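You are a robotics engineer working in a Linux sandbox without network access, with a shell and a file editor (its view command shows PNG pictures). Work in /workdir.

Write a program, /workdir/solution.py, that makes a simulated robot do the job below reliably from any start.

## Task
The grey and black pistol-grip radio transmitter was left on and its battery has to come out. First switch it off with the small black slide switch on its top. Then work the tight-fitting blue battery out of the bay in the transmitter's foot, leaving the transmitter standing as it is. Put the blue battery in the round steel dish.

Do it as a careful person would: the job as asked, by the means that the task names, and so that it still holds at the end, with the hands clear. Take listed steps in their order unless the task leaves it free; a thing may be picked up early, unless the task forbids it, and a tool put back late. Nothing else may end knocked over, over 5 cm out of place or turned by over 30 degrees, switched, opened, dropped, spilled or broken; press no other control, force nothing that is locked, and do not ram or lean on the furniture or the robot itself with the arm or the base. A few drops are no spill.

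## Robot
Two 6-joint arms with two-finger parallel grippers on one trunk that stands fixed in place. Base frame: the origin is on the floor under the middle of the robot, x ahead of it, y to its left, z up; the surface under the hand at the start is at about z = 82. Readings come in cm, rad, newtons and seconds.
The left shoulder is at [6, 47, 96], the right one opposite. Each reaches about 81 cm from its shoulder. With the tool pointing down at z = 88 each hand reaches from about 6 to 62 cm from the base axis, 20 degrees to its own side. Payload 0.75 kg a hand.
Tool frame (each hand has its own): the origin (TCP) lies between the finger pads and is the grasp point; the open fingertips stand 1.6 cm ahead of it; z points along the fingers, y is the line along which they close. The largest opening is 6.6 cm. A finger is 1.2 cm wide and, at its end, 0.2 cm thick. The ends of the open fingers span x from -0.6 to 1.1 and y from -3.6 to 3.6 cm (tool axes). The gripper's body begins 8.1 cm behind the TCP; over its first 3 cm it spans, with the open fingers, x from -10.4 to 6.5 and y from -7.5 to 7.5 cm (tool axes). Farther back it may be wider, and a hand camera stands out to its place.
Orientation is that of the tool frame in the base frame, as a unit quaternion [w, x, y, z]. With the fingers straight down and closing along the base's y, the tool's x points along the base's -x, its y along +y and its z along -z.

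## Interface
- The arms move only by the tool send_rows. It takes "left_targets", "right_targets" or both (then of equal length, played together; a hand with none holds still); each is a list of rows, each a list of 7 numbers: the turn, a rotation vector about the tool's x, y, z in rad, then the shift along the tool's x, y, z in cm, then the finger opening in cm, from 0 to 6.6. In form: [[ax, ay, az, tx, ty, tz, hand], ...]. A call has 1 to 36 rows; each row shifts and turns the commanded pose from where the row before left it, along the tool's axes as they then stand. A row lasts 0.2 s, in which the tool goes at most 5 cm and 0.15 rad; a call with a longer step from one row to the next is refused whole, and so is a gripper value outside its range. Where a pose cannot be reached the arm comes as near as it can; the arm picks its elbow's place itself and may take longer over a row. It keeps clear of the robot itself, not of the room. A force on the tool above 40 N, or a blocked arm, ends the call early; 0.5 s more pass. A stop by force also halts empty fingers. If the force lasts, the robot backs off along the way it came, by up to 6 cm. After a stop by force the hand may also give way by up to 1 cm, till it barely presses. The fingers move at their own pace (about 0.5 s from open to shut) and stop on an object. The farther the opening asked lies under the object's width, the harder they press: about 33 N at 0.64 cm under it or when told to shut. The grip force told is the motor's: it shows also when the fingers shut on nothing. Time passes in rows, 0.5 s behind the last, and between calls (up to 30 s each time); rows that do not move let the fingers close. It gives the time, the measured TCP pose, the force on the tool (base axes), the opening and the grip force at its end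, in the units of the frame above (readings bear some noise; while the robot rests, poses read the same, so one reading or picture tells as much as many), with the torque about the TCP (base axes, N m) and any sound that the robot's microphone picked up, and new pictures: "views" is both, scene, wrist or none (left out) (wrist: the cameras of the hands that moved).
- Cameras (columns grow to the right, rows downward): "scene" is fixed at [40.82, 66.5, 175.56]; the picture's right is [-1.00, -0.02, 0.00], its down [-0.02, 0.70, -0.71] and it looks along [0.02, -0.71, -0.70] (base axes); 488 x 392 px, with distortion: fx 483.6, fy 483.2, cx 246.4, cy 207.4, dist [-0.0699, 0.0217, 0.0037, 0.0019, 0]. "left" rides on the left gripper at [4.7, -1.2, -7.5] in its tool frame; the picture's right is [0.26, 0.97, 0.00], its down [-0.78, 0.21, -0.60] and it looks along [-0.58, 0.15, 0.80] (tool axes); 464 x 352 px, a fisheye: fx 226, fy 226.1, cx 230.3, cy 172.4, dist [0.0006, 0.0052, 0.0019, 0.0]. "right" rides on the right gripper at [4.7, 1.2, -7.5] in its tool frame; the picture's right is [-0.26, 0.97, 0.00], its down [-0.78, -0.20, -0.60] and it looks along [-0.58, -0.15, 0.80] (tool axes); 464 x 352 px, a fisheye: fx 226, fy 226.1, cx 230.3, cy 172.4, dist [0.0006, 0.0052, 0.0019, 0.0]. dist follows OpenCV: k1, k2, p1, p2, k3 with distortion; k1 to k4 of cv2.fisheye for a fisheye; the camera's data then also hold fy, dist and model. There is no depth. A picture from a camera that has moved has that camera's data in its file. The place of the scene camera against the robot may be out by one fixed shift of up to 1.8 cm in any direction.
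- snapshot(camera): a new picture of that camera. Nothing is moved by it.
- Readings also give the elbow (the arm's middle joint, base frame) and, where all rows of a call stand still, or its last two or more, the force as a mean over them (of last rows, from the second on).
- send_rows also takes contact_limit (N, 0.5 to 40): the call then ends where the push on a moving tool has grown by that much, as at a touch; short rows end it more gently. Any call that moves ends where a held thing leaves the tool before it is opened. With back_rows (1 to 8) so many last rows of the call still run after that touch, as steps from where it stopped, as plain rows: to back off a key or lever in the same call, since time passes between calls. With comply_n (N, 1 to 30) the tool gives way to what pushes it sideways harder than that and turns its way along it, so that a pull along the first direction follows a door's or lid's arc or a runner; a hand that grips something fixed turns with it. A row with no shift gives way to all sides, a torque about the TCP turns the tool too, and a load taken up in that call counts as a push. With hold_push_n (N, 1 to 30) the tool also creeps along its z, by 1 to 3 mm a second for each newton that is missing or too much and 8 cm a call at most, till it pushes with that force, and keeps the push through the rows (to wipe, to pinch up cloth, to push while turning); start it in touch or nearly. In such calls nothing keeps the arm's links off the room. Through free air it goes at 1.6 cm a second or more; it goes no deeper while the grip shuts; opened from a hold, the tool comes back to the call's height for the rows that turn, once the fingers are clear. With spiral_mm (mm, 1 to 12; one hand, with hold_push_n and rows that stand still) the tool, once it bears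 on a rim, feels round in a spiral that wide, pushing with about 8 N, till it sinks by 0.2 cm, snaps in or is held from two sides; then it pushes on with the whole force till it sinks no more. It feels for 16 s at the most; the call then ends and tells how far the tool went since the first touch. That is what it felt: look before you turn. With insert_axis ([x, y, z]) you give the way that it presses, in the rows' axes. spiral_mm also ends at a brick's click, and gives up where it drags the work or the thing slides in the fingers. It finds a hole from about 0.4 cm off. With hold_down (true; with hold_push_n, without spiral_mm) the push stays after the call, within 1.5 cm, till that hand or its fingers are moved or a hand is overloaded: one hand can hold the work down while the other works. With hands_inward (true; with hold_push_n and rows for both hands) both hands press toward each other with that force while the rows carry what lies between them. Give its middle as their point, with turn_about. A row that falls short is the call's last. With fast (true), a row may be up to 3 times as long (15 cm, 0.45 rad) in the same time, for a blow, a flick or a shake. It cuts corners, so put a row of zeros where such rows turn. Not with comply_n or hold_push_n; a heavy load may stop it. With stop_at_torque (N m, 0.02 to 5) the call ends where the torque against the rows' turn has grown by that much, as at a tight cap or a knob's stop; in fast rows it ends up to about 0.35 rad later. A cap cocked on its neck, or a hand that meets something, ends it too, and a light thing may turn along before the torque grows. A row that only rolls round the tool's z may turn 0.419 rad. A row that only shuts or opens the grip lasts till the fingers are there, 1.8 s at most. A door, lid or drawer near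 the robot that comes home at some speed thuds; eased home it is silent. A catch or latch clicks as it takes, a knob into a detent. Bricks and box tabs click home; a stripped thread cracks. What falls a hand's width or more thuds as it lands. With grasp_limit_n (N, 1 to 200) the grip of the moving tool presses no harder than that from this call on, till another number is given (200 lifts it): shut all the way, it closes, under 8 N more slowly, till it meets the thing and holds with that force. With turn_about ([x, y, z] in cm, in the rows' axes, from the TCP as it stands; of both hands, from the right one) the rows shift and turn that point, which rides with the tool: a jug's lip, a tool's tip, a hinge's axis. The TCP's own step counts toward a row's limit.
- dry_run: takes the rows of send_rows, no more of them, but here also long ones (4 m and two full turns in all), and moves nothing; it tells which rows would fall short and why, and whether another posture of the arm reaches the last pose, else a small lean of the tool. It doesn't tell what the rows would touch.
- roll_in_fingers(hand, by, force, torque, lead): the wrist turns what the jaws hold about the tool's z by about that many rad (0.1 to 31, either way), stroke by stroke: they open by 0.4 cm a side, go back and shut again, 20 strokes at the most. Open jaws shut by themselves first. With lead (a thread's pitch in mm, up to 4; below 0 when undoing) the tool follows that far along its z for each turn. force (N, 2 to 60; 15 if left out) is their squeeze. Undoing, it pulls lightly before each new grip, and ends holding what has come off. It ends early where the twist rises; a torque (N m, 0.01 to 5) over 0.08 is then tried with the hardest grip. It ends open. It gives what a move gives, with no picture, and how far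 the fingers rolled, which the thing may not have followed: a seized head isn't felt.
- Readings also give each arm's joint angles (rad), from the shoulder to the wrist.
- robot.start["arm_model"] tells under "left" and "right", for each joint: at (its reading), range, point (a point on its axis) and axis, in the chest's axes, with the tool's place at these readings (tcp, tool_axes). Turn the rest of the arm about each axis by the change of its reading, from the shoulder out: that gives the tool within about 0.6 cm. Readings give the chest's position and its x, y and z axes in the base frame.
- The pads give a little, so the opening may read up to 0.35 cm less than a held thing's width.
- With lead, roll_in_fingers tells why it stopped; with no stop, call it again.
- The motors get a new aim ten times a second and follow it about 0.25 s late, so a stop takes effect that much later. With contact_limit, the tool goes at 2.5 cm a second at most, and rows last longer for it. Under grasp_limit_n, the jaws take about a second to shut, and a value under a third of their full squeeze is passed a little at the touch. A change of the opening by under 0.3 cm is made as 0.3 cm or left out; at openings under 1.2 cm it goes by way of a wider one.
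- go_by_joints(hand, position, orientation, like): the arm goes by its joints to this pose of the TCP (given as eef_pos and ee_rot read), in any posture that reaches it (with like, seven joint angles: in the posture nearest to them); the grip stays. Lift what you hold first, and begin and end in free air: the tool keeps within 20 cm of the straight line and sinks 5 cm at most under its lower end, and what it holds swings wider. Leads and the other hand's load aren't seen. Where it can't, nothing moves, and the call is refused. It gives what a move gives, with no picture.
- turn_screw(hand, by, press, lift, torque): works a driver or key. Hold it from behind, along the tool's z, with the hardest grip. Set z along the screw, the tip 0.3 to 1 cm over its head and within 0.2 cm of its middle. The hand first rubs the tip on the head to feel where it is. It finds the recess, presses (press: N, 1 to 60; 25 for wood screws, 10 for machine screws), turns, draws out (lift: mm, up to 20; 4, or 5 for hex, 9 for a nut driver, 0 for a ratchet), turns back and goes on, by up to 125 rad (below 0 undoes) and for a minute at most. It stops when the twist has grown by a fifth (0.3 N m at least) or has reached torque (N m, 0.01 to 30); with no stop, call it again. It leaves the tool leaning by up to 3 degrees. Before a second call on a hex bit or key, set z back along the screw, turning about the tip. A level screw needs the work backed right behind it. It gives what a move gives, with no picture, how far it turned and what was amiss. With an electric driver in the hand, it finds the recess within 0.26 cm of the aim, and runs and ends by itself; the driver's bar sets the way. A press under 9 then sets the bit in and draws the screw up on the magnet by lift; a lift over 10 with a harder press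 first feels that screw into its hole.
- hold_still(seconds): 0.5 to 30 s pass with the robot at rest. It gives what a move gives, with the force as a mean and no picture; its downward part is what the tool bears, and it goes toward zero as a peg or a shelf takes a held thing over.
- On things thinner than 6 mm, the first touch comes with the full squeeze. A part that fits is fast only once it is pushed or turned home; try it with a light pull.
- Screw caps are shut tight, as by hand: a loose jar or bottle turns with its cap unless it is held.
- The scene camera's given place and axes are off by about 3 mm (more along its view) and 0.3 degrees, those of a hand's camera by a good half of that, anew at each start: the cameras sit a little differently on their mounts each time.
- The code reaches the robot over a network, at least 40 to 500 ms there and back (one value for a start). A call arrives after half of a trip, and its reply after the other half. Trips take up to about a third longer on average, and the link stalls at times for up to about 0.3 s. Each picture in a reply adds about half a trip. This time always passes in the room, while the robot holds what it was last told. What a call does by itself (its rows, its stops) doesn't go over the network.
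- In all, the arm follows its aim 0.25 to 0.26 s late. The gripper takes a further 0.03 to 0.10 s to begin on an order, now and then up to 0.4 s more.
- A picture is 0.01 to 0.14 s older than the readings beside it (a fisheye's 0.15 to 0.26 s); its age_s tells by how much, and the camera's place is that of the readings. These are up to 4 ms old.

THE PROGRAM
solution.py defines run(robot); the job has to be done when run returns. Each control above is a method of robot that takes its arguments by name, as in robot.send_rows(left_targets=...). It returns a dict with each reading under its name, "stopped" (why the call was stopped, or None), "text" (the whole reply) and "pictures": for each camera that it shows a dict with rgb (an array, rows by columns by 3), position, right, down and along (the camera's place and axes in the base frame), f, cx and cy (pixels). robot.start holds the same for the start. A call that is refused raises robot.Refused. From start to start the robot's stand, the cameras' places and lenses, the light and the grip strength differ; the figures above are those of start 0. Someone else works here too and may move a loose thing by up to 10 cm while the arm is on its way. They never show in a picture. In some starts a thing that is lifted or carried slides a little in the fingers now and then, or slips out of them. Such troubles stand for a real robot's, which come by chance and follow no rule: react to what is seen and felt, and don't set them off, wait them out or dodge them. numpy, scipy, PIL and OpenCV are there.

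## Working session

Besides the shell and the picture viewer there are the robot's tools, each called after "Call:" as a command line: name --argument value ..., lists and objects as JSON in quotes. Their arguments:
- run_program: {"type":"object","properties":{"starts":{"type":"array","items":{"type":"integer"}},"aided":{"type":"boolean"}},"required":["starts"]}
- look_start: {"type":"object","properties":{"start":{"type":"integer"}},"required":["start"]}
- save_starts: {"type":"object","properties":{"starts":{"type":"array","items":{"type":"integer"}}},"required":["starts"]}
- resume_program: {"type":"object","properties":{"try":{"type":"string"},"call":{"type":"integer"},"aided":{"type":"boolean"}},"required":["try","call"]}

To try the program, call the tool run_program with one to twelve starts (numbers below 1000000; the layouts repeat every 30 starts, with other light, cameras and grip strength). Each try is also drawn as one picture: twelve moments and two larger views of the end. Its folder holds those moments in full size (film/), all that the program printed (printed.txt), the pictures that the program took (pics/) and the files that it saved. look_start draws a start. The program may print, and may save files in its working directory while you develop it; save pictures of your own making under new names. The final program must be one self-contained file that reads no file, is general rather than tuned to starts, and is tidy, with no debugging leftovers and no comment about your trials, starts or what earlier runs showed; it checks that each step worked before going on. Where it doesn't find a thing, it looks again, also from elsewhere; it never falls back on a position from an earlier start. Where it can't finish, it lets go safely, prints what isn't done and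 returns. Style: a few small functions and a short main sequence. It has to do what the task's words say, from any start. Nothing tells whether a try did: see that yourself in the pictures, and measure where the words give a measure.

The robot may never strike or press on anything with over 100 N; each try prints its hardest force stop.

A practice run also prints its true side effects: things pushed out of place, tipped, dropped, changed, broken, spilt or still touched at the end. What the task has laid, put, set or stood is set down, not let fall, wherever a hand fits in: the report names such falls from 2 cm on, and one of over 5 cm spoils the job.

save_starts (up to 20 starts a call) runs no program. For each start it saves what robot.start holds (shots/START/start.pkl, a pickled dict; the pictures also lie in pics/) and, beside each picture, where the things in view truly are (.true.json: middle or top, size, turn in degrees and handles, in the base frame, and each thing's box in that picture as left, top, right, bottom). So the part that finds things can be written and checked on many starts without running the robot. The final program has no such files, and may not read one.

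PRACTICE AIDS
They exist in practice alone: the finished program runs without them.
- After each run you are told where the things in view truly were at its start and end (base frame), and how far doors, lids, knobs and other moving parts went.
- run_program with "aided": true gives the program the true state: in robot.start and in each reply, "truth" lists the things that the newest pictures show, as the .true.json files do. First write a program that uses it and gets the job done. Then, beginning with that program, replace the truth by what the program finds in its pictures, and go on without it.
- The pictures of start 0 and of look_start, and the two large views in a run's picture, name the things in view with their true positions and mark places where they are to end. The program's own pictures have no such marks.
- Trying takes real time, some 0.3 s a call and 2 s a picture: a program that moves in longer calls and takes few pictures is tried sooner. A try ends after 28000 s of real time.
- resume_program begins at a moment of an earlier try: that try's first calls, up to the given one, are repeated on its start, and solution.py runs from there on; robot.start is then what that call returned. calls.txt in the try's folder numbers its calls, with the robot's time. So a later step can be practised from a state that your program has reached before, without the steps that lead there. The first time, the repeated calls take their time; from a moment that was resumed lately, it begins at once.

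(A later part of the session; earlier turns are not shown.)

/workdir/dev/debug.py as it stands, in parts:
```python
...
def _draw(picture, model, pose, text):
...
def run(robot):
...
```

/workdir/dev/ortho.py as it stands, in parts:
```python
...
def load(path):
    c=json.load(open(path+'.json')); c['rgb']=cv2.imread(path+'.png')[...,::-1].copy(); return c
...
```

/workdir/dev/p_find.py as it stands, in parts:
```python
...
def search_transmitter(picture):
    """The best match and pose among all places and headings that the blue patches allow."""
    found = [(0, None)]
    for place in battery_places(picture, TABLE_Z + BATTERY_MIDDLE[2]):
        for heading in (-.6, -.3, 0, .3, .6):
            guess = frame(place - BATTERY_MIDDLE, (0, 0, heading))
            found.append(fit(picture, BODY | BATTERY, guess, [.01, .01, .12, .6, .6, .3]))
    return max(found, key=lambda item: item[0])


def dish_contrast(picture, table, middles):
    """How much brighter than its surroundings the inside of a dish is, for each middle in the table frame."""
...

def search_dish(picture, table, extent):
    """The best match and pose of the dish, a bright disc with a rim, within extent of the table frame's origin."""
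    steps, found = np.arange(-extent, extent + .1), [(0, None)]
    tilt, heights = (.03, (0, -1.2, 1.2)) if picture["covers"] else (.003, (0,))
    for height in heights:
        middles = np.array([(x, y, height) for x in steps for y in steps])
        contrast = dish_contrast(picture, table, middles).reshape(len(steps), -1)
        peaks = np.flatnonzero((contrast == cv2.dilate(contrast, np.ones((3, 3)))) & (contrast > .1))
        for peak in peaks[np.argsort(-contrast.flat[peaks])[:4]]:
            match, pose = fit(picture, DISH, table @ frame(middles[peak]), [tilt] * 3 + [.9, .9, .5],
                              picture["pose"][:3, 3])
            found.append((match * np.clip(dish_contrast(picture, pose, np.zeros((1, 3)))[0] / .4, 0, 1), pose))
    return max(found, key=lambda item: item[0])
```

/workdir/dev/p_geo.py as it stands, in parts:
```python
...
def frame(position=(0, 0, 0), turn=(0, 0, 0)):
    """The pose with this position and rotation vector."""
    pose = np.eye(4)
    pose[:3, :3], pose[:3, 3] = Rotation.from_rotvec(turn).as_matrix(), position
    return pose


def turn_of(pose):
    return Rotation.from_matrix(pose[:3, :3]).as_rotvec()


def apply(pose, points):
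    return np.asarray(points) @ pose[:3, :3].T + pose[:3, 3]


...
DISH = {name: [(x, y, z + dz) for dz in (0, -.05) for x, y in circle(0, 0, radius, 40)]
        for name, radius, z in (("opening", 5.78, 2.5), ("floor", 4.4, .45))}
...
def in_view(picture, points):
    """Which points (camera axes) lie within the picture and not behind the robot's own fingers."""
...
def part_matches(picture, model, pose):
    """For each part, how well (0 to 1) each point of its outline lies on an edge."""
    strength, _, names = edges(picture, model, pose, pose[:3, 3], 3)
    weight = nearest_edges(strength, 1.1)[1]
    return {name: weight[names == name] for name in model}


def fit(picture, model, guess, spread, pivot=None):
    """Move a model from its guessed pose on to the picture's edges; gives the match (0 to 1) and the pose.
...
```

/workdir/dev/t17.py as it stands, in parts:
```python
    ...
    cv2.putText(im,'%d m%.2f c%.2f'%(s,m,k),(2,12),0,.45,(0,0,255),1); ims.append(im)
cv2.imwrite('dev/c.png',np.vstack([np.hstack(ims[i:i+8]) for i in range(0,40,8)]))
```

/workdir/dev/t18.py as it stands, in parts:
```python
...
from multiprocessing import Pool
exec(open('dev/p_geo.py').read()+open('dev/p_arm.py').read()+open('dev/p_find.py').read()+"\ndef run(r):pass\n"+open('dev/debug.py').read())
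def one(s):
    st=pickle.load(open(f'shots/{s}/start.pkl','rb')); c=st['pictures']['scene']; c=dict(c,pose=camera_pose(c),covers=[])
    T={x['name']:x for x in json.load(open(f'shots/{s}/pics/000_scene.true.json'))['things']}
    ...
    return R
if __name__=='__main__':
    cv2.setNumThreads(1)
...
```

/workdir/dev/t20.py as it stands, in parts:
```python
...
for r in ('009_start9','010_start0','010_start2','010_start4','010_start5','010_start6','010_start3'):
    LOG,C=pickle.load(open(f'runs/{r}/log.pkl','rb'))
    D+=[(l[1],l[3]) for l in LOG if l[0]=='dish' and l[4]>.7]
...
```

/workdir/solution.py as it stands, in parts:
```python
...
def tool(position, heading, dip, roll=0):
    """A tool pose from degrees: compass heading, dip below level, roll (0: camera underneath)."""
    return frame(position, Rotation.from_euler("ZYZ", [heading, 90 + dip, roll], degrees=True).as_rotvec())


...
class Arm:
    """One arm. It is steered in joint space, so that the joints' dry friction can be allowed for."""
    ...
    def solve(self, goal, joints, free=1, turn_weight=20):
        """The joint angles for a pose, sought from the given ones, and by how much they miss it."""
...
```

```bash
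cd /workdir && python3 - <<'E'
s=open('dev/p_find.py').read()
a=s.index('def search_dish')
s=s[:a]+'''def search_dish(picture, expected, extent):
    """The best match and pose of the dish, a bright disc with a rim, within extent of an expected pose."""
    steps, guesses = np.arange(-extent, extent + .1), [expected]
    tilt, heights = (.03, (0, -1.2, 1.2)) if picture["covers"] else (.003, (0,))
    for height in heights:
        middles = np.array([(x, y, height) for x in steps for y in steps])
        contrast = dish_contrast(picture, expected, middles) * (norm(middles, axis=1) < extent)
        highest = cv2.dilate(contrast.reshape(len(steps), -1), np.ones((3, 3))).ravel()
        peaks = np.flatnonzero((contrast == highest) & (contrast > .1))
        guesses += [expected @ frame(middles[peak]) for peak in peaks[np.argsort(-contrast[peaks])[:5]]]
    found = []
    for guess in guesses:
        pose = fit(picture, DISH, guess, [tilt] * 3 + [.9, .9, .5], picture["pose"][:3, 3])[1]
        match = max(points.sum() / max(len(points), 25) for points in part_matches(picture, DISH, pose).values())
        found.append((match * np.clip(dish_contrast(picture, pose, np.zeros((1, 3)))[0] / .4, 0, 1), pose))
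    return max(found, key=lambda item: item[0])
'''
open('dev/p_find.py','w').write(s)
E
cat > dev/t21.py <<'E'
import pickle,time,json,sys,warnings
from multiprocessing import Pool
exec(open('dev/p_geo.py').read()+open('dev/p_arm.py').read()+open('dev/p_find.py').read().replace("    return max(found, key=lambda item: item[0])\n","    global FOUND; FOUND=found; return max(found, key=lambda item: item[0])\n")+"\ndef run(r):pass\n"+open('dev/debug.py').read())
D=[]
for r in sys.argv[1:]:
    LOG,C=pickle.load(open(f'runs/{r}/log.pkl','rb'))
    D+=[(r,i,l[1],l[3]) for i,l in enumerate(LOG) if l[0]=='dish']
def one(k):
    r,i,c,p=D[k]; rng=np.random.default_rng(k); out='%s %d'%(r[4:],i)
    for d in (0,9):
        a=rng.uniform(0,6.28); g=frame(c['pose'][:3,3],rng.normal(0,.015,3))@frame(-c['pose'][:3,3])@p@frame((d*np.cos(a),d*np.sin(a),0))@frame(rng.normal(0,.4,3))
        m,q=search_dish(c,g,13); f=max([x[0] for x in FOUND if norm((x[1]-p)[:3,3])>5]+[0])
        out+=' | %.2f %s f%.2f'%(m,(q-p)[:3,3].round(1),f)
    return out
if __name__=='__main__':
    cv2.setNumThreads(1); t=time.time()
    with Pool(2) as p: print('\n'.join(p.map(one,range(len(D)))))
    print((time.time()-t)/len(D))
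E
OMP_NUM_THREADS=1 python3 dev/t21.py 009_start9 009_start0 010_start0 010_start2 010_start4 010_start5 010_start6
```

```text
start9 27 | 0.90 [-0.5 -0.3  0.1] f0.25 | 0.92 [-0.4 -0.2  0. ] f0.65
start9 28 | 0.88 [ 0.1  0.  -0. ] f0.00 | 0.88 [ 0.1 -0.  -0. ] f0.00
start9 29 | 0.84 [ 0. -0.  0.] f0.75 | 0.85 [-0. -0.  0.] f0.80
start9 30 | 0.89 [-0. -0.  0.] f0.17 | 0.88 [-0. -0.  0.] f0.00
start9 31 | 0.87 [-0. -0.  0.] f0.00 | 0.88 [-0. -0.  0.] f0.35
start0 25 | 0.88 [-0.1 -0.1  0. ] f0.29 | 0.88 [ 0.1  0.1 -0.1] f0.31
start0 26 | 0.56 [-12.2  -5.7   0.6] f0.56 | 0.21 [-5.6  4.5  1.2] f0.21
start0 27 | 0.24 [ 0.2 -2.6  2.8] f0.23 | 0.24 [  3.5 -20.5   3.2] f0.24
start0 28 | 0.17 [ -1.6 -11.4  -0.5] f0.17 | 0.16 [-0.1  0.2 -0. ] f0.05
start0 26 | 0.87 [-1.  -0.8  0.3] f0.70 | 0.87 [-0.3 -0.2  0.1] f0.22
start0 27 | 0.92 [-0.6 -0.6  0.2] f0.53 | 0.92 [ 0.4  0.3 -0.2] f0.55
start0 28 | 0.83 [-0. -0.  0.] f0.30 | 0.83 [0. 0. 0.] f0.71
start0 29 | 0.73 [-0.1 -0.   0. ] f0.00 | 0.72 [-0. -0.  0.] f0.36
start0 30 | 0.84 [-0.  0.  0.] f0.12 | 0.83 [-0. -0.  0.] f0.34
start2 27 | 0.85 [-0.8 -0.8  0.3] f0.73 | 0.85 [-0.6 -0.6  0.2] f0.75
start2 28 | 0.90 [-0.6 -0.5  0.2] f0.53 | 0.90 [ 0.4  0.3 -0.2] f0.13
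start2 29 | 0.74 [-0. -0.  0.] f0.48 | 0.72 [-0.2 -0.2  0.1] f0.46
start2 30 | 0.71 [0.1 0.  0. ] f0.23 | 0.67 [-0.  -0.1  0.1] f0.20
start2 31 | 0.80 [-0. -0.  0.] f0.00 | 0.80 [ 0.  0. -0.] f0.14
start4 25 | 0.83 [ 2.4  2.7 -1. ] f0.46 | 0.85 [ 2.7  2.9 -1. ] f0.38
start4 26 | 0.91 [ 0.3  0.2 -0.1] f0.12 | 0.90 [ 0.4  0.2 -0.2] f0.22
start4 27 | 0.47 [ 0.1 -0.1  0.1] f0.17 | 0.54 [ 1.5  0.2 -2.8] f0.48
start5 24 | 0.87 [-1.3 -1.2  0.4] f0.69 | 0.88 [-1.1 -1.   0.3] f0.68
start5 25 | 0.90 [-0.5 -0.4  0.2] f0.57 | 0.89 [-0.9 -0.7  0.3] f0.08
start5 26 | 0.85 [-0. -0.  0.] f0.23 | 0.84 [ 0. -0.  0.] f0.19
start5 27 | 0.85 [0. 0. 0.] f0.00 | 0.86 [-0.  0.  0.] f0.16
start6 27 | 0.85 [-0.3 -0.2  0.1] f0.39 | 0.86 [-0.6 -0.4  0.2] f0.06
start6 28 | 0.92 [-0.1 -0.1  0. ] f0.00 | 0.90 [-0.9 -0.7  0.3] f0.00
start6 29 | 0.84 [0.1 0.  0. ] f0.49 | 0.83 [0.1 0.  0. ] f0.50
start6 30 | 0.65 [ 0. -0.  0.] f0.12 | 0.60 [-0.  -0.1  0. ] f0.46
start6 31 | 0.73 [ 0. -0.  0.] f0.00 | 0.72 [0. 0. 0.] f0.21
1.624411036891322
```

```bash
cd /workdir && cat > dev/t22.py <<'E'
import sys; sys.argv=['x','009_start9','009_start0','010_start0','010_start2','010_start4','010_start5','010_start6']
src=open('dev/t21.py').read().split("if __name__")[0]; exec(src)
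ims=[]
for k in (2,9,11,14,21,6,7,8):
    r,i,c,p=D[k]; one(k)
    best=max(FOUND,key=lambda x:x[0]); far=max([x for x in FOUND if norm((x[1]-p)[:3,3])>5]+[best],key=lambda x:x[0]*(x is not best))
    for x in (best,far):
        w=part_matches(c,DISH,x[1])
        im=_draw(c,DISH,x[1],''); im=cv2.resize(im[:200,40:440],None,fx=1.2,fy=1.2)
        cv2.putText(im,'%s %d %.2f %s %s c%.2f'%(r[4:],i,x[0],(x[1]-p)[:3,3].round(),['%.2f/%d'%(v.sum()/max(1,len(v)),len(v)) for v in w.values()],dish_contrast(c,x[1],np.zeros((1,3)))[0]),(2,232),0,.42,(0,0,255),1); ims.append(im)
cv2.imwrite('dev/c.png',np.vstack([np.hstack(ims[i:i+4]) for i in range(0,len(ims),4)]))
E
python3 dev/t22.py
```

```text
(no output)
```

View /workdir/dev/c.png

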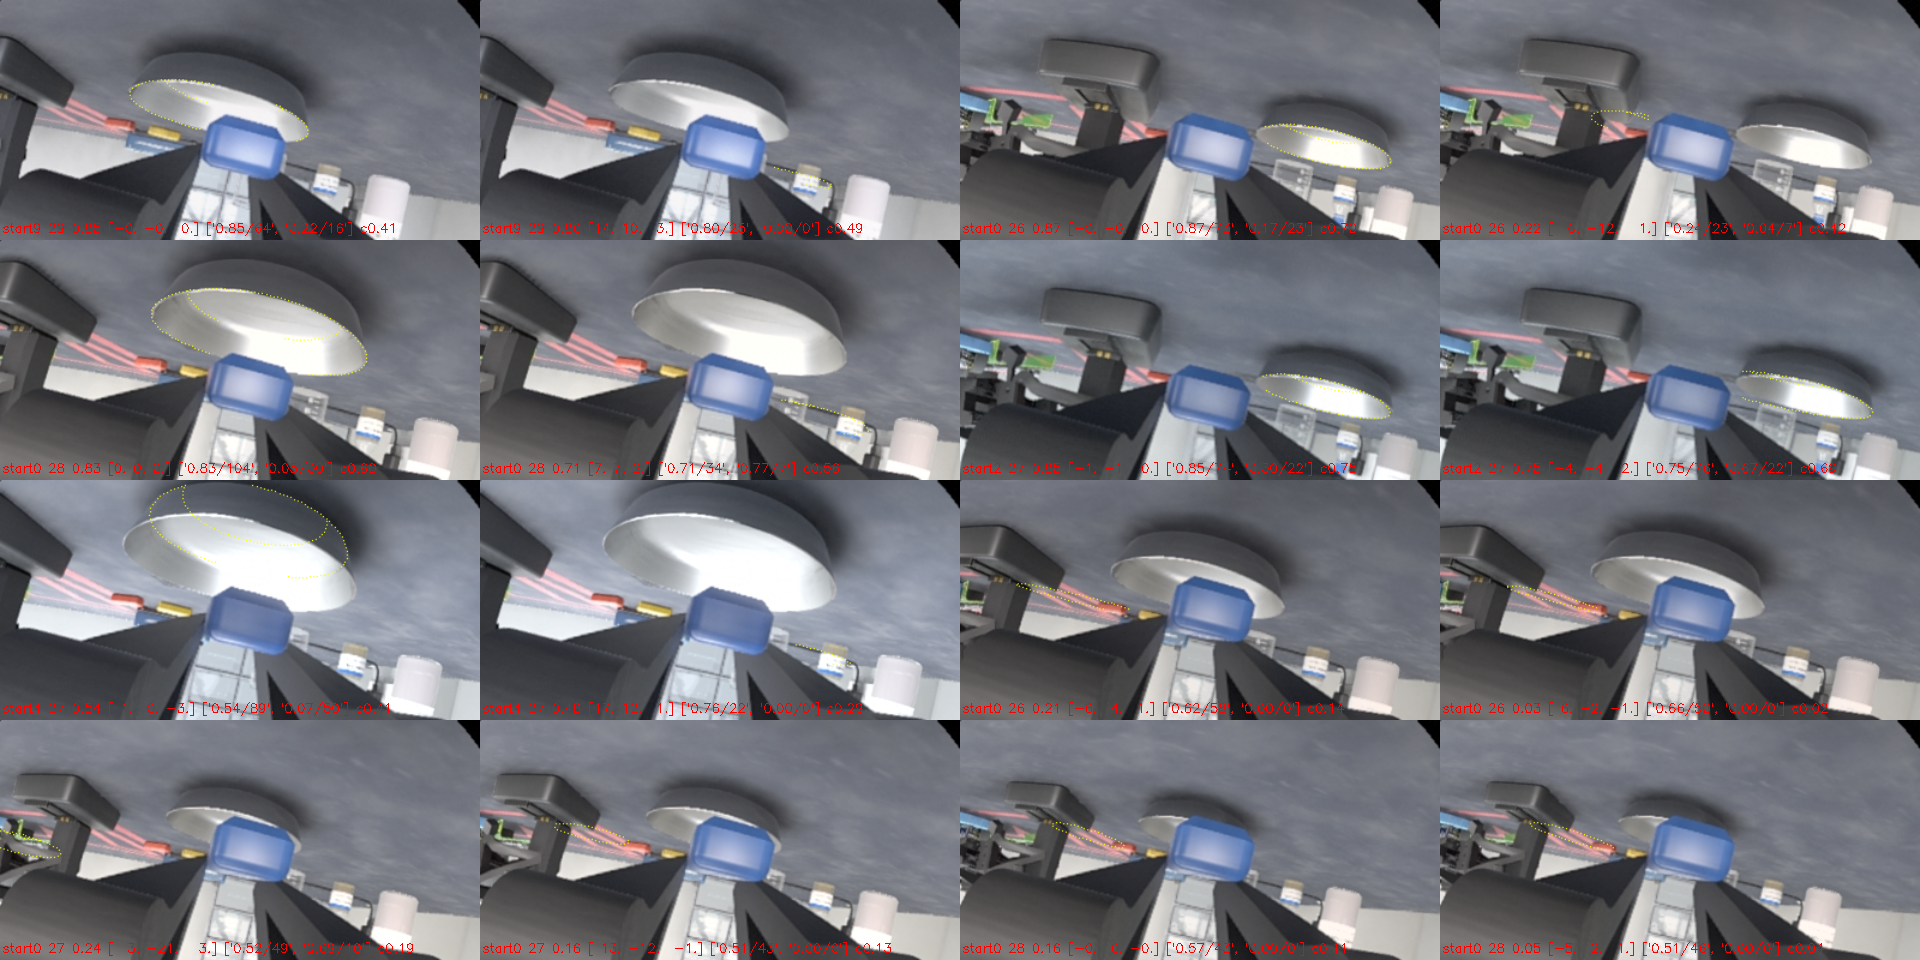

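```bash
cd /workdir && cat > dev/t22.py <<'E'
import sys; sys.argv=['x','009_start9','009_start0','010_start0','010_start2','010_start4','010_start5','010_start6']
src=open('dev/t21.py').read().split("if __name__")[0]; exec(src)
ims=[]
for k in (21,29,17,12):
    r,i,c,p=D[k]
    for sp in ([.03]*3+[.9,.9,.5],[.1]*3+[.9,.9,.9]):
        m,q=fit(c,{'opening':DISH['opening']},p,sp,c['pose'][:3,3])
        w=part_matches(c,DISH,q)
        im=_draw(c,{'opening':DISH['opening']},q,''); im=cv2.resize(im[:130,110:370],None,fx=3,fy=3,interpolation=cv2.INTER_CUBIC)
        cv2.putText(im,'%s %d %.2f %s %s c%.2f %s'%(r[4:],i,m,(q-p)[:3,3].round(1),['%.2f/%d'%(v.sum()/max(1,len(v)),len(v)) for v in w.values()],dish_contrast(c,q,np.zeros((1,3)))[0],np.degrees(turn_of(q)).round()),(2,380),0,.5,(0,0,255),1); ims.append(im)
cv2.imwrite('dev/c.png',np.vstack([np.hstack(ims[i:i+2]) for i in range(0,len(ims),2)]))
E
python3 dev/t22.py
```

```text
(no output)
```

View /workdir/dev/c.png

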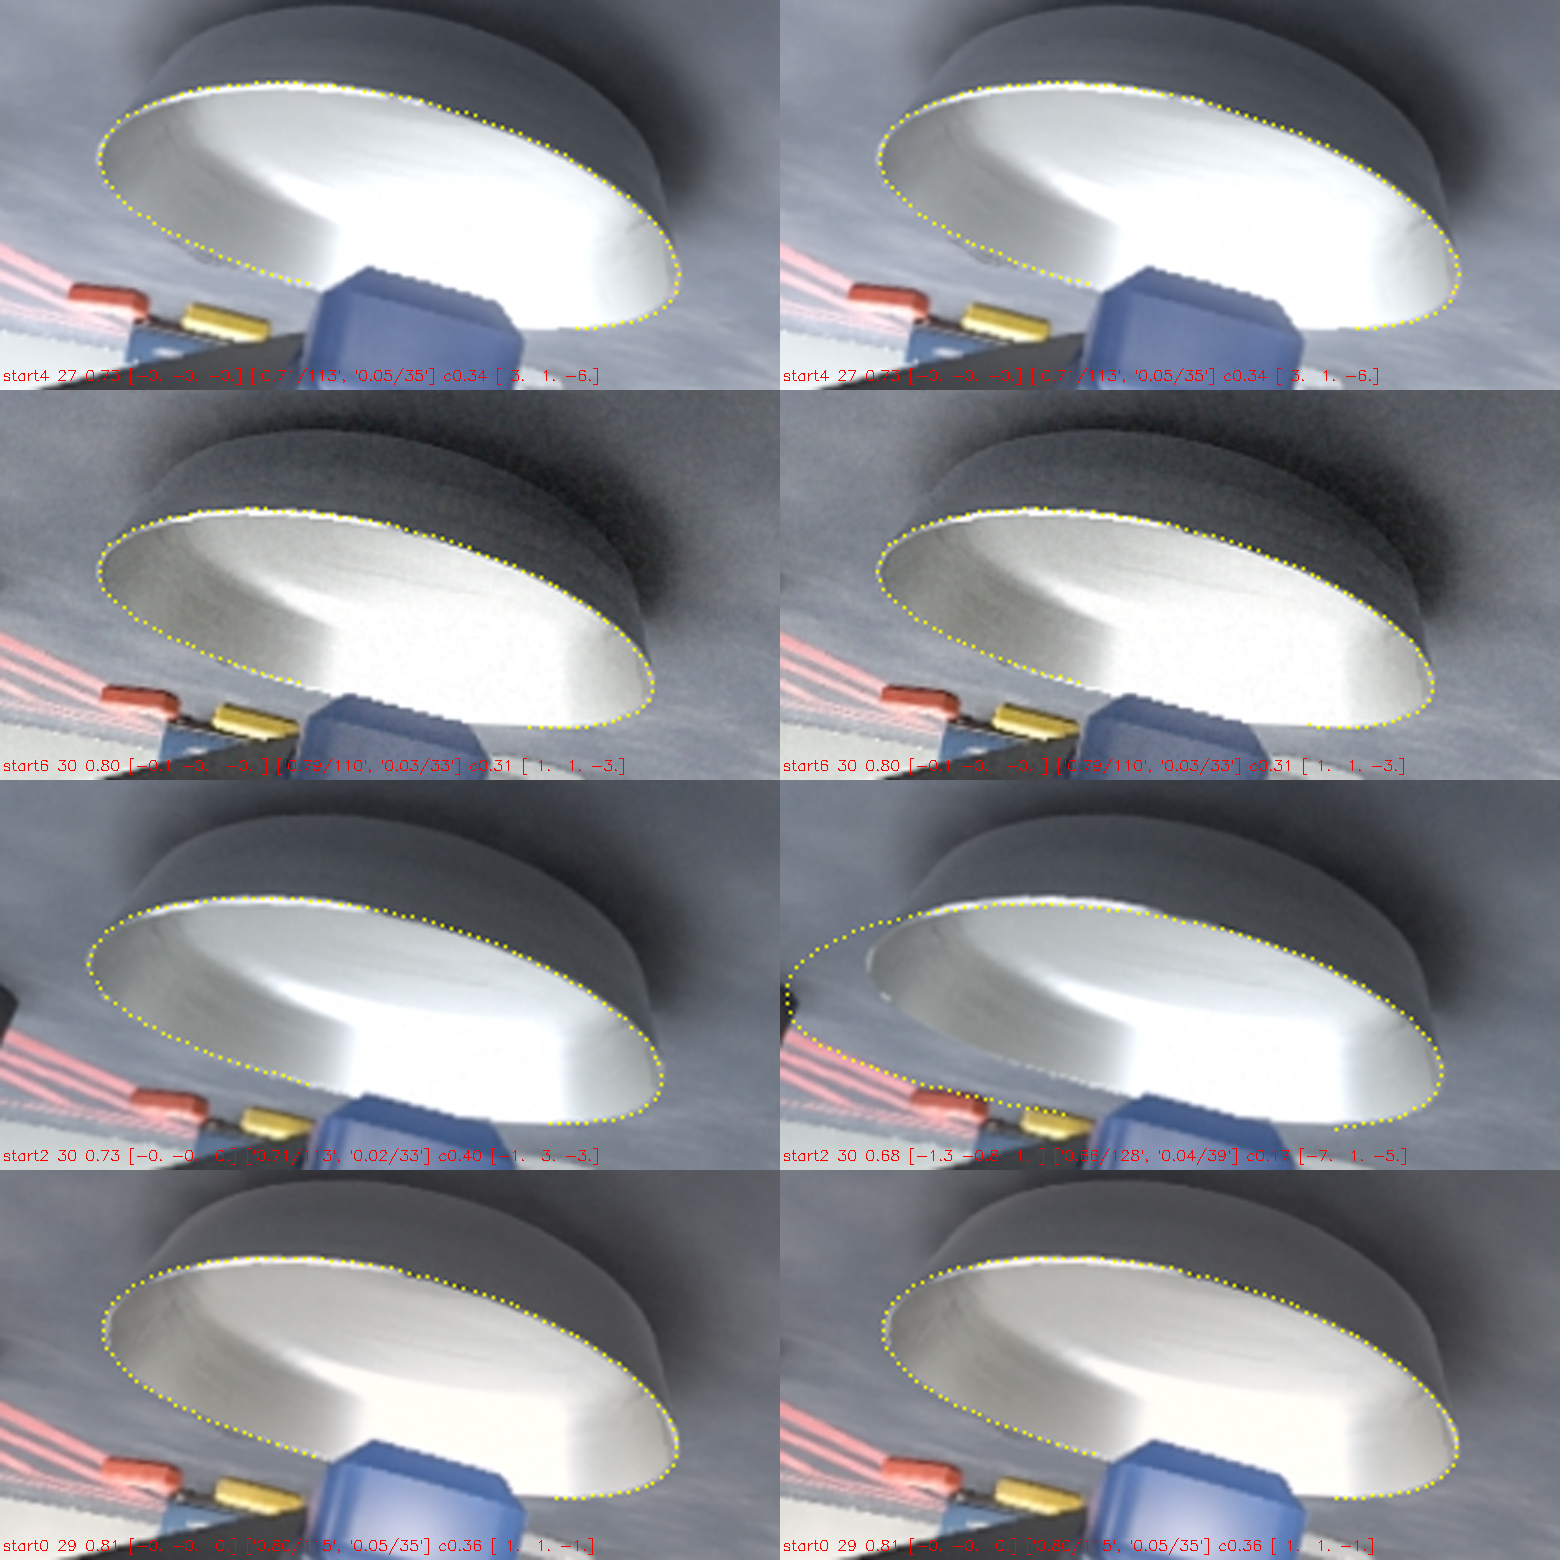

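```bash
cd /workdir && python3 - <<'E'
s=open('dev/p_find.py').read()
a=s.index('def search_dish')
s=s[:a]+'''def dish_match(picture, pose):
    """How well (0 to 1) a dish at this pose explains the picture. Seen edge-on, any line would pass for one."""
    if (inv(pose) @ picture["pose"])[2, 3] < 4.5:
        return 0
    outline_match = max(points.sum() / max(len(points), 25) for points in part_matches(picture, DISH, pose).values())
    contrast = dish_contrast(picture, pose, np.zeros((1, 3)))[0]
    return outline_match * np.clip(contrast / (.25 if picture["covers"] else .4), 0, 1)


def search_dish(picture, expected, extent):
    """The best match and pose of the dish, a bright disc with a rim, within extent of an expected pose."""
    steps, guesses = np.arange(-extent, extent + .1), [expected]
    tilt, heights = (.03, (0, -1.2, 1.2)) if picture["covers"] else (.003, (0,))
    for height in heights:
        middles = np.array([(x, y, height) for x in steps for y in steps])
        contrast = dish_contrast(picture, expected, middles) * (norm(middles, axis=1) < extent)
        highest = cv2.dilate(contrast.reshape(len(steps), -1), np.ones((3, 3))).ravel()
        peaks = np.flatnonzero((contrast == highest) & (contrast > .1))
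        guesses += [expected @ frame(middles[peak]) for peak in peaks[np.argsort(-contrast[peaks])[:5]]]
    poses = [fit(picture, DISH, guess, [tilt] * 3 + [.9, .9, .5], picture["pose"][:3, 3])[1] for guess in guesses]
    found = [(dish_match(picture, pose), pose) for pose in poses]
    return max(found, key=lambda item: item[0])
'''
open('dev/p_find.py','w').write(s)
E
OMP_NUM_THREADS=1 python3 dev/t21.py 009_start9 010_start0 010_start2 010_start4 010_start5 010_start6
cat > dev/t23.py <<'E'
import pickle,sys
exec(open('solution.py').read())
class Rb: pass
for run_,s in (('009_start9',9),('009_start0',0),('010_start0',0),('010_start6',6),('010_start3',3),('010_start2',2)):
    r=Rb(); r.start=pickle.load(open(f'shots/{s}/start.pkl','rb')); L=Arm(r,'left')
    LOG,C=pickle.load(open(f'runs/{run_}/log.pkl','rb'))
    k=[i for i,l in enumerate(LOG) if l[0]=='rough'][2]
    for x,sk in ((-.7,0),(-.7,-6)):
        print(run_,x,sk,[round(np.degrees(L.solve(l[3]@tool((x,0,4.65),sk,25),np.radians([61,60,40,-70,60,90]))[0][1])) for l in LOG[k:k+8] if l[3] is not None and l[0]!='dish'])
E
python3 dev/t23.py
```

```text
start9 27 | 0.90 [-0.5 -0.3  0.1] f0.40 | 0.92 [-0.4 -0.2  0. ] f0.65
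start9 28 | 0.88 [ 0.1  0.  -0. ] f0.00 | 0.88 [ 0.1 -0.  -0. ] f0.00
start9 29 | 0.84 [-0. -0.  0.] f0.75 | 0.85 [-0.3 -0.1  0.1] f0.80
start9 30 | 0.89 [-0. -0.  0.] f0.27 | 0.88 [-0. -0.  0.] f0.00
start9 31 | 0.87 [-0. -0.  0.] f0.00 | 0.88 [-0. -0.  0.] f0.38
start0 26 | 0.86 [-0.4 -0.3  0.1] f0.00 | 0.87 [-0.9 -0.7  0.3] f0.16
start0 27 | 0.93 [-0.1 -0.1  0. ] f0.33 | 0.93 [-0.5 -0.5  0.2] f0.14
start0 28 | 0.84 [ 0. -0.  0.] f0.09 | 0.83 [ 0. -0. -0.] f0.51
start0 29 | 0.79 [-0.1 -0.   0. ] f0.22 | 0.80 [-0.1 -0.   0. ] f0.00
start0 30 | 0.84 [-0.  0.  0.] f0.05 | 0.83 [-0.  0.  0.] f0.30
start2 27 | 0.85 [-0.5 -0.5  0.2] f0.65 | 0.85 [-0.6 -0.6  0.2] f0.76
start2 28 | 0.91 [-0.2 -0.1  0. ] f0.00 | 0.91 [-0.2 -0.2  0.1] f0.04
start2 29 | 0.74 [-0.1 -0.1  0.1] f0.00 | 0.74 [-0. -0.  0.] f0.67
start2 30 | 0.68 [-0.1 -0.1  0.1] f0.30 | 0.71 [ 0.1 -0.   0.1] f0.25
start2 31 | 0.80 [ 0. -0.  0.] f0.64 | 0.79 [ 0. -0.  0.] f0.24
start4 25 | 0.78 [ 1.8  2.1 -0.8] f0.09 | 0.73 [ 1.5  1.9 -0.7] f0.00
start4 26 | 0.91 [ 0.3  0.2 -0.1] f0.25 | 0.89 [ 0.3  0.1 -0.1] f0.65
start4 27 | 0.64 [ 0.  -0.1  0.1] f0.25 | 0.61 [ 0.1 -0.1  0.1] f0.45
start5 24 | 0.86 [-1.8 -1.6  0.5] f0.70 | 0.84 [-2.1 -1.8  0.6] f0.00
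start5 25 | 0.91 [-0.1 -0.   0. ] f0.00 | 0.91 [ 0.  0. -0.] f0.00
start5 26 | 0.85 [-0. -0.  0.] f0.00 | 0.85 [-0. -0.  0.] f0.38
start5 27 | 0.85 [0. 0. 0.] f0.00 | 0.85 [0. 0. 0.] f0.31
start6 27 | 0.86 [-0.4 -0.3  0.1] f0.66 | 0.84 [-0.9 -0.6  0.3] f0.66
start6 28 | 0.91 [-0.6 -0.5  0.2] f0.36 | 0.91 [-0.3 -0.2  0.1] f0.05
start6 29 | 0.81 [-0. -0.  0.] f0.32 | 0.82 [0.1 0.  0. ] f0.32
start6 30 | 0.76 [-0.  -0.1  0. ] f0.52 | 0.77 [-0.2 -0.1  0.1] f0.37
start6 31 | 0.72 [ 0. -0.  0.] f0.00 | 0.73 [ 0. -0.  0.] f0.00
1.8440683682759602
009_start9 -0.7 0 [70, 70, 68, 68, 68, 68, 69, 69]
009_start9 -0.7 -6 [64, 63, 62, 62, 62, 62, 63, 63]
009_start0 -0.7 0 [65, 66, 65, 65, 65, 66, 66, 65]
009_start0 -0.7 -6 [60, 60, 60, 60, 60, 61, 61, 60]
010_start0 -0.7 0 [66, 66, 66, 66, 66, 66, 67, 67]
010_start0 -0.7 -6 [61, 61, 60, 60, 60, 60, 61, 61]
010_start6 -0.7 0 [65, 66, 66, 67, 66, 67, 67, 67]
010_start6 -0.7 -6 [60, 60, 61, 61, 61, 61, 61, 61]
010_start3 -0.7 0 [68, 68, 69, 70, 70, 70]
010_start3 -0.7 -6 [62, 62, 62, 63, 63, 65]
010_start2 -0.7 0 [59, 58, 57, 57, 57, 57, 58, 58]
010_start2 -0.7 -6 [55, 54, 54, 53, 53, 54, 54, 54]
```

```bash
cd /workdir && python3 - <<'E'
s=open('dev/p_find.py').read()
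a=s.index('def dish_match'); b=s.index('def search_dish')
s=s[:a]+'''def dish_match(picture, pose):
    """How well (0 to 1) a dish at this pose explains the picture; most of it has to show, and not edge-on."""
    relative = inv(picture["pose"]) @ pose
    if in_view(picture, apply(relative, DISH["opening"])).mean() < .6 or inv(relative)[2, 3] < 4.5:
        return 0
    outline_match = max(points.sum() / max(len(points), 25) for points in part_matches(picture, DISH, pose).values())
    contrast = dish_contrast(picture, pose, np.zeros((1, 3)))[0]
    return outline_match * np.clip(contrast / (.25 if picture["covers"] else .4), 0, 1)


'''+s[b:]
open('dev/p_find.py','w').write(s)
E
OMP_NUM_THREADS=1 python3 dev/t21.py 009_start9 010_start0 010_start2 010_start4 010_start5 010_start6 | cut -c1-90
```

```text
start9 27 | 0.90 [-0.5 -0.3  0.1] f0.22 | 0.92 [-0.4 -0.2  0. ] f0.00
start9 28 | 0.88 [ 0.1  0.  -0. ] f0.00 | 0.88 [ 0.1 -0.  -0. ] f0.00
start9 29 | 0.84 [-0. -0.  0.] f0.35 | 0.85 [-0.3 -0.1  0.1] f0.42
start9 30 | 0.89 [-0. -0.  0.] f0.00 | 0.88 [-0. -0.  0.] f0.00
start9 31 | 0.87 [-0. -0.  0.] f0.00 | 0.88 [-0. -0.  0.] f0.38
start0 26 | 0.86 [-0.4 -0.3  0.1] f0.00 | 0.87 [-0.9 -0.7  0.3] f0.00
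start0 27 | 0.93 [-0.1 -0.1  0. ] f0.00 | 0.93 [-0.5 -0.5  0.2] f0.14
start0 28 | 0.84 [ 0. -0.  0.] f0.00 | 0.83 [ 0. -0. -0.] f0.51
start0 29 | 0.79 [-0.1 -0.   0. ] f0.22 | 0.80 [-0.1 -0.   0. ] f0.00
start0 30 | 0.84 [-0.  0.  0.] f0.00 | 0.83 [-0.  0.  0.] f0.12
start2 27 | 0.85 [-0.5 -0.5  0.2] f0.65 | 0.85 [-0.6 -0.6  0.2] f0.76
start2 28 | 0.91 [-0.2 -0.1  0. ] f0.00 | 0.91 [-0.2 -0.2  0.1] f0.04
start2 29 | 0.74 [-0.1 -0.1  0.1] f0.00 | 0.74 [-0. -0.  0.] f0.00
start2 30 | 0.68 [-0.1 -0.1  0.1] f0.30 | 0.71 [ 0.1 -0.   0.1] f0.25
start2 31 | 0.80 [ 0. -0.  0.] f0.00 | 0.79 [ 0. -0.  0.] f0.00
start4 25 | 0.78 [ 1.8  2.1 -0.8] f0.09 | 0.73 [ 1.5  1.9 -0.7] f0.00
start4 26 | 0.91 [ 0.3  0.2 -0.1] f0.08 | 0.89 [ 0.3  0.1 -0.1] f0.05
start4 27 | 0.64 [ 0.  -0.1  0.1] f0.00 | 0.61 [ 0.1 -0.1  0.1] f0.45
start5 24 | 0.86 [-1.8 -1.6  0.5] f0.70 | 0.84 [-2.1 -1.8  0.6] f0.00
start5 25 | 0.85 [ 1.6  1.4 -0.6] f0.00 | 0.91 [ 0.  0. -0.] f0.00
start5 26 | 0.85 [-0. -0.  0.] f0.00 | 0.85 [-0. -0.  0.] f0.00
start5 27 | 0.85 [0. 0. 0.] f0.00 | 0.85 [0. 0. 0.] f0.31
start6 27 | 0.86 [-0.4 -0.3  0.1] f0.66 | 0.84 [-0.9 -0.6  0.3] f0.66
start6 28 | 0.91 [-0.6 -0.5  0.2] f0.00 | 0.91 [-0.3 -0.2  0.1] f0.05
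start6 29 | 0.81 [-0. -0.  0.] f0.32 | 0.82 [0.1 0.  0. ] f0.32
start6 30 | 0.76 [-0.  -0.1  0. ] f0.21 | 0.77 [-0.2 -0.1  0.1] f0.10
start6 31 | 0.72 [ 0. -0.  0.] f0.00 | 0.73 [ 0. -0.  0.] f0.00
1.5097382421846743
```

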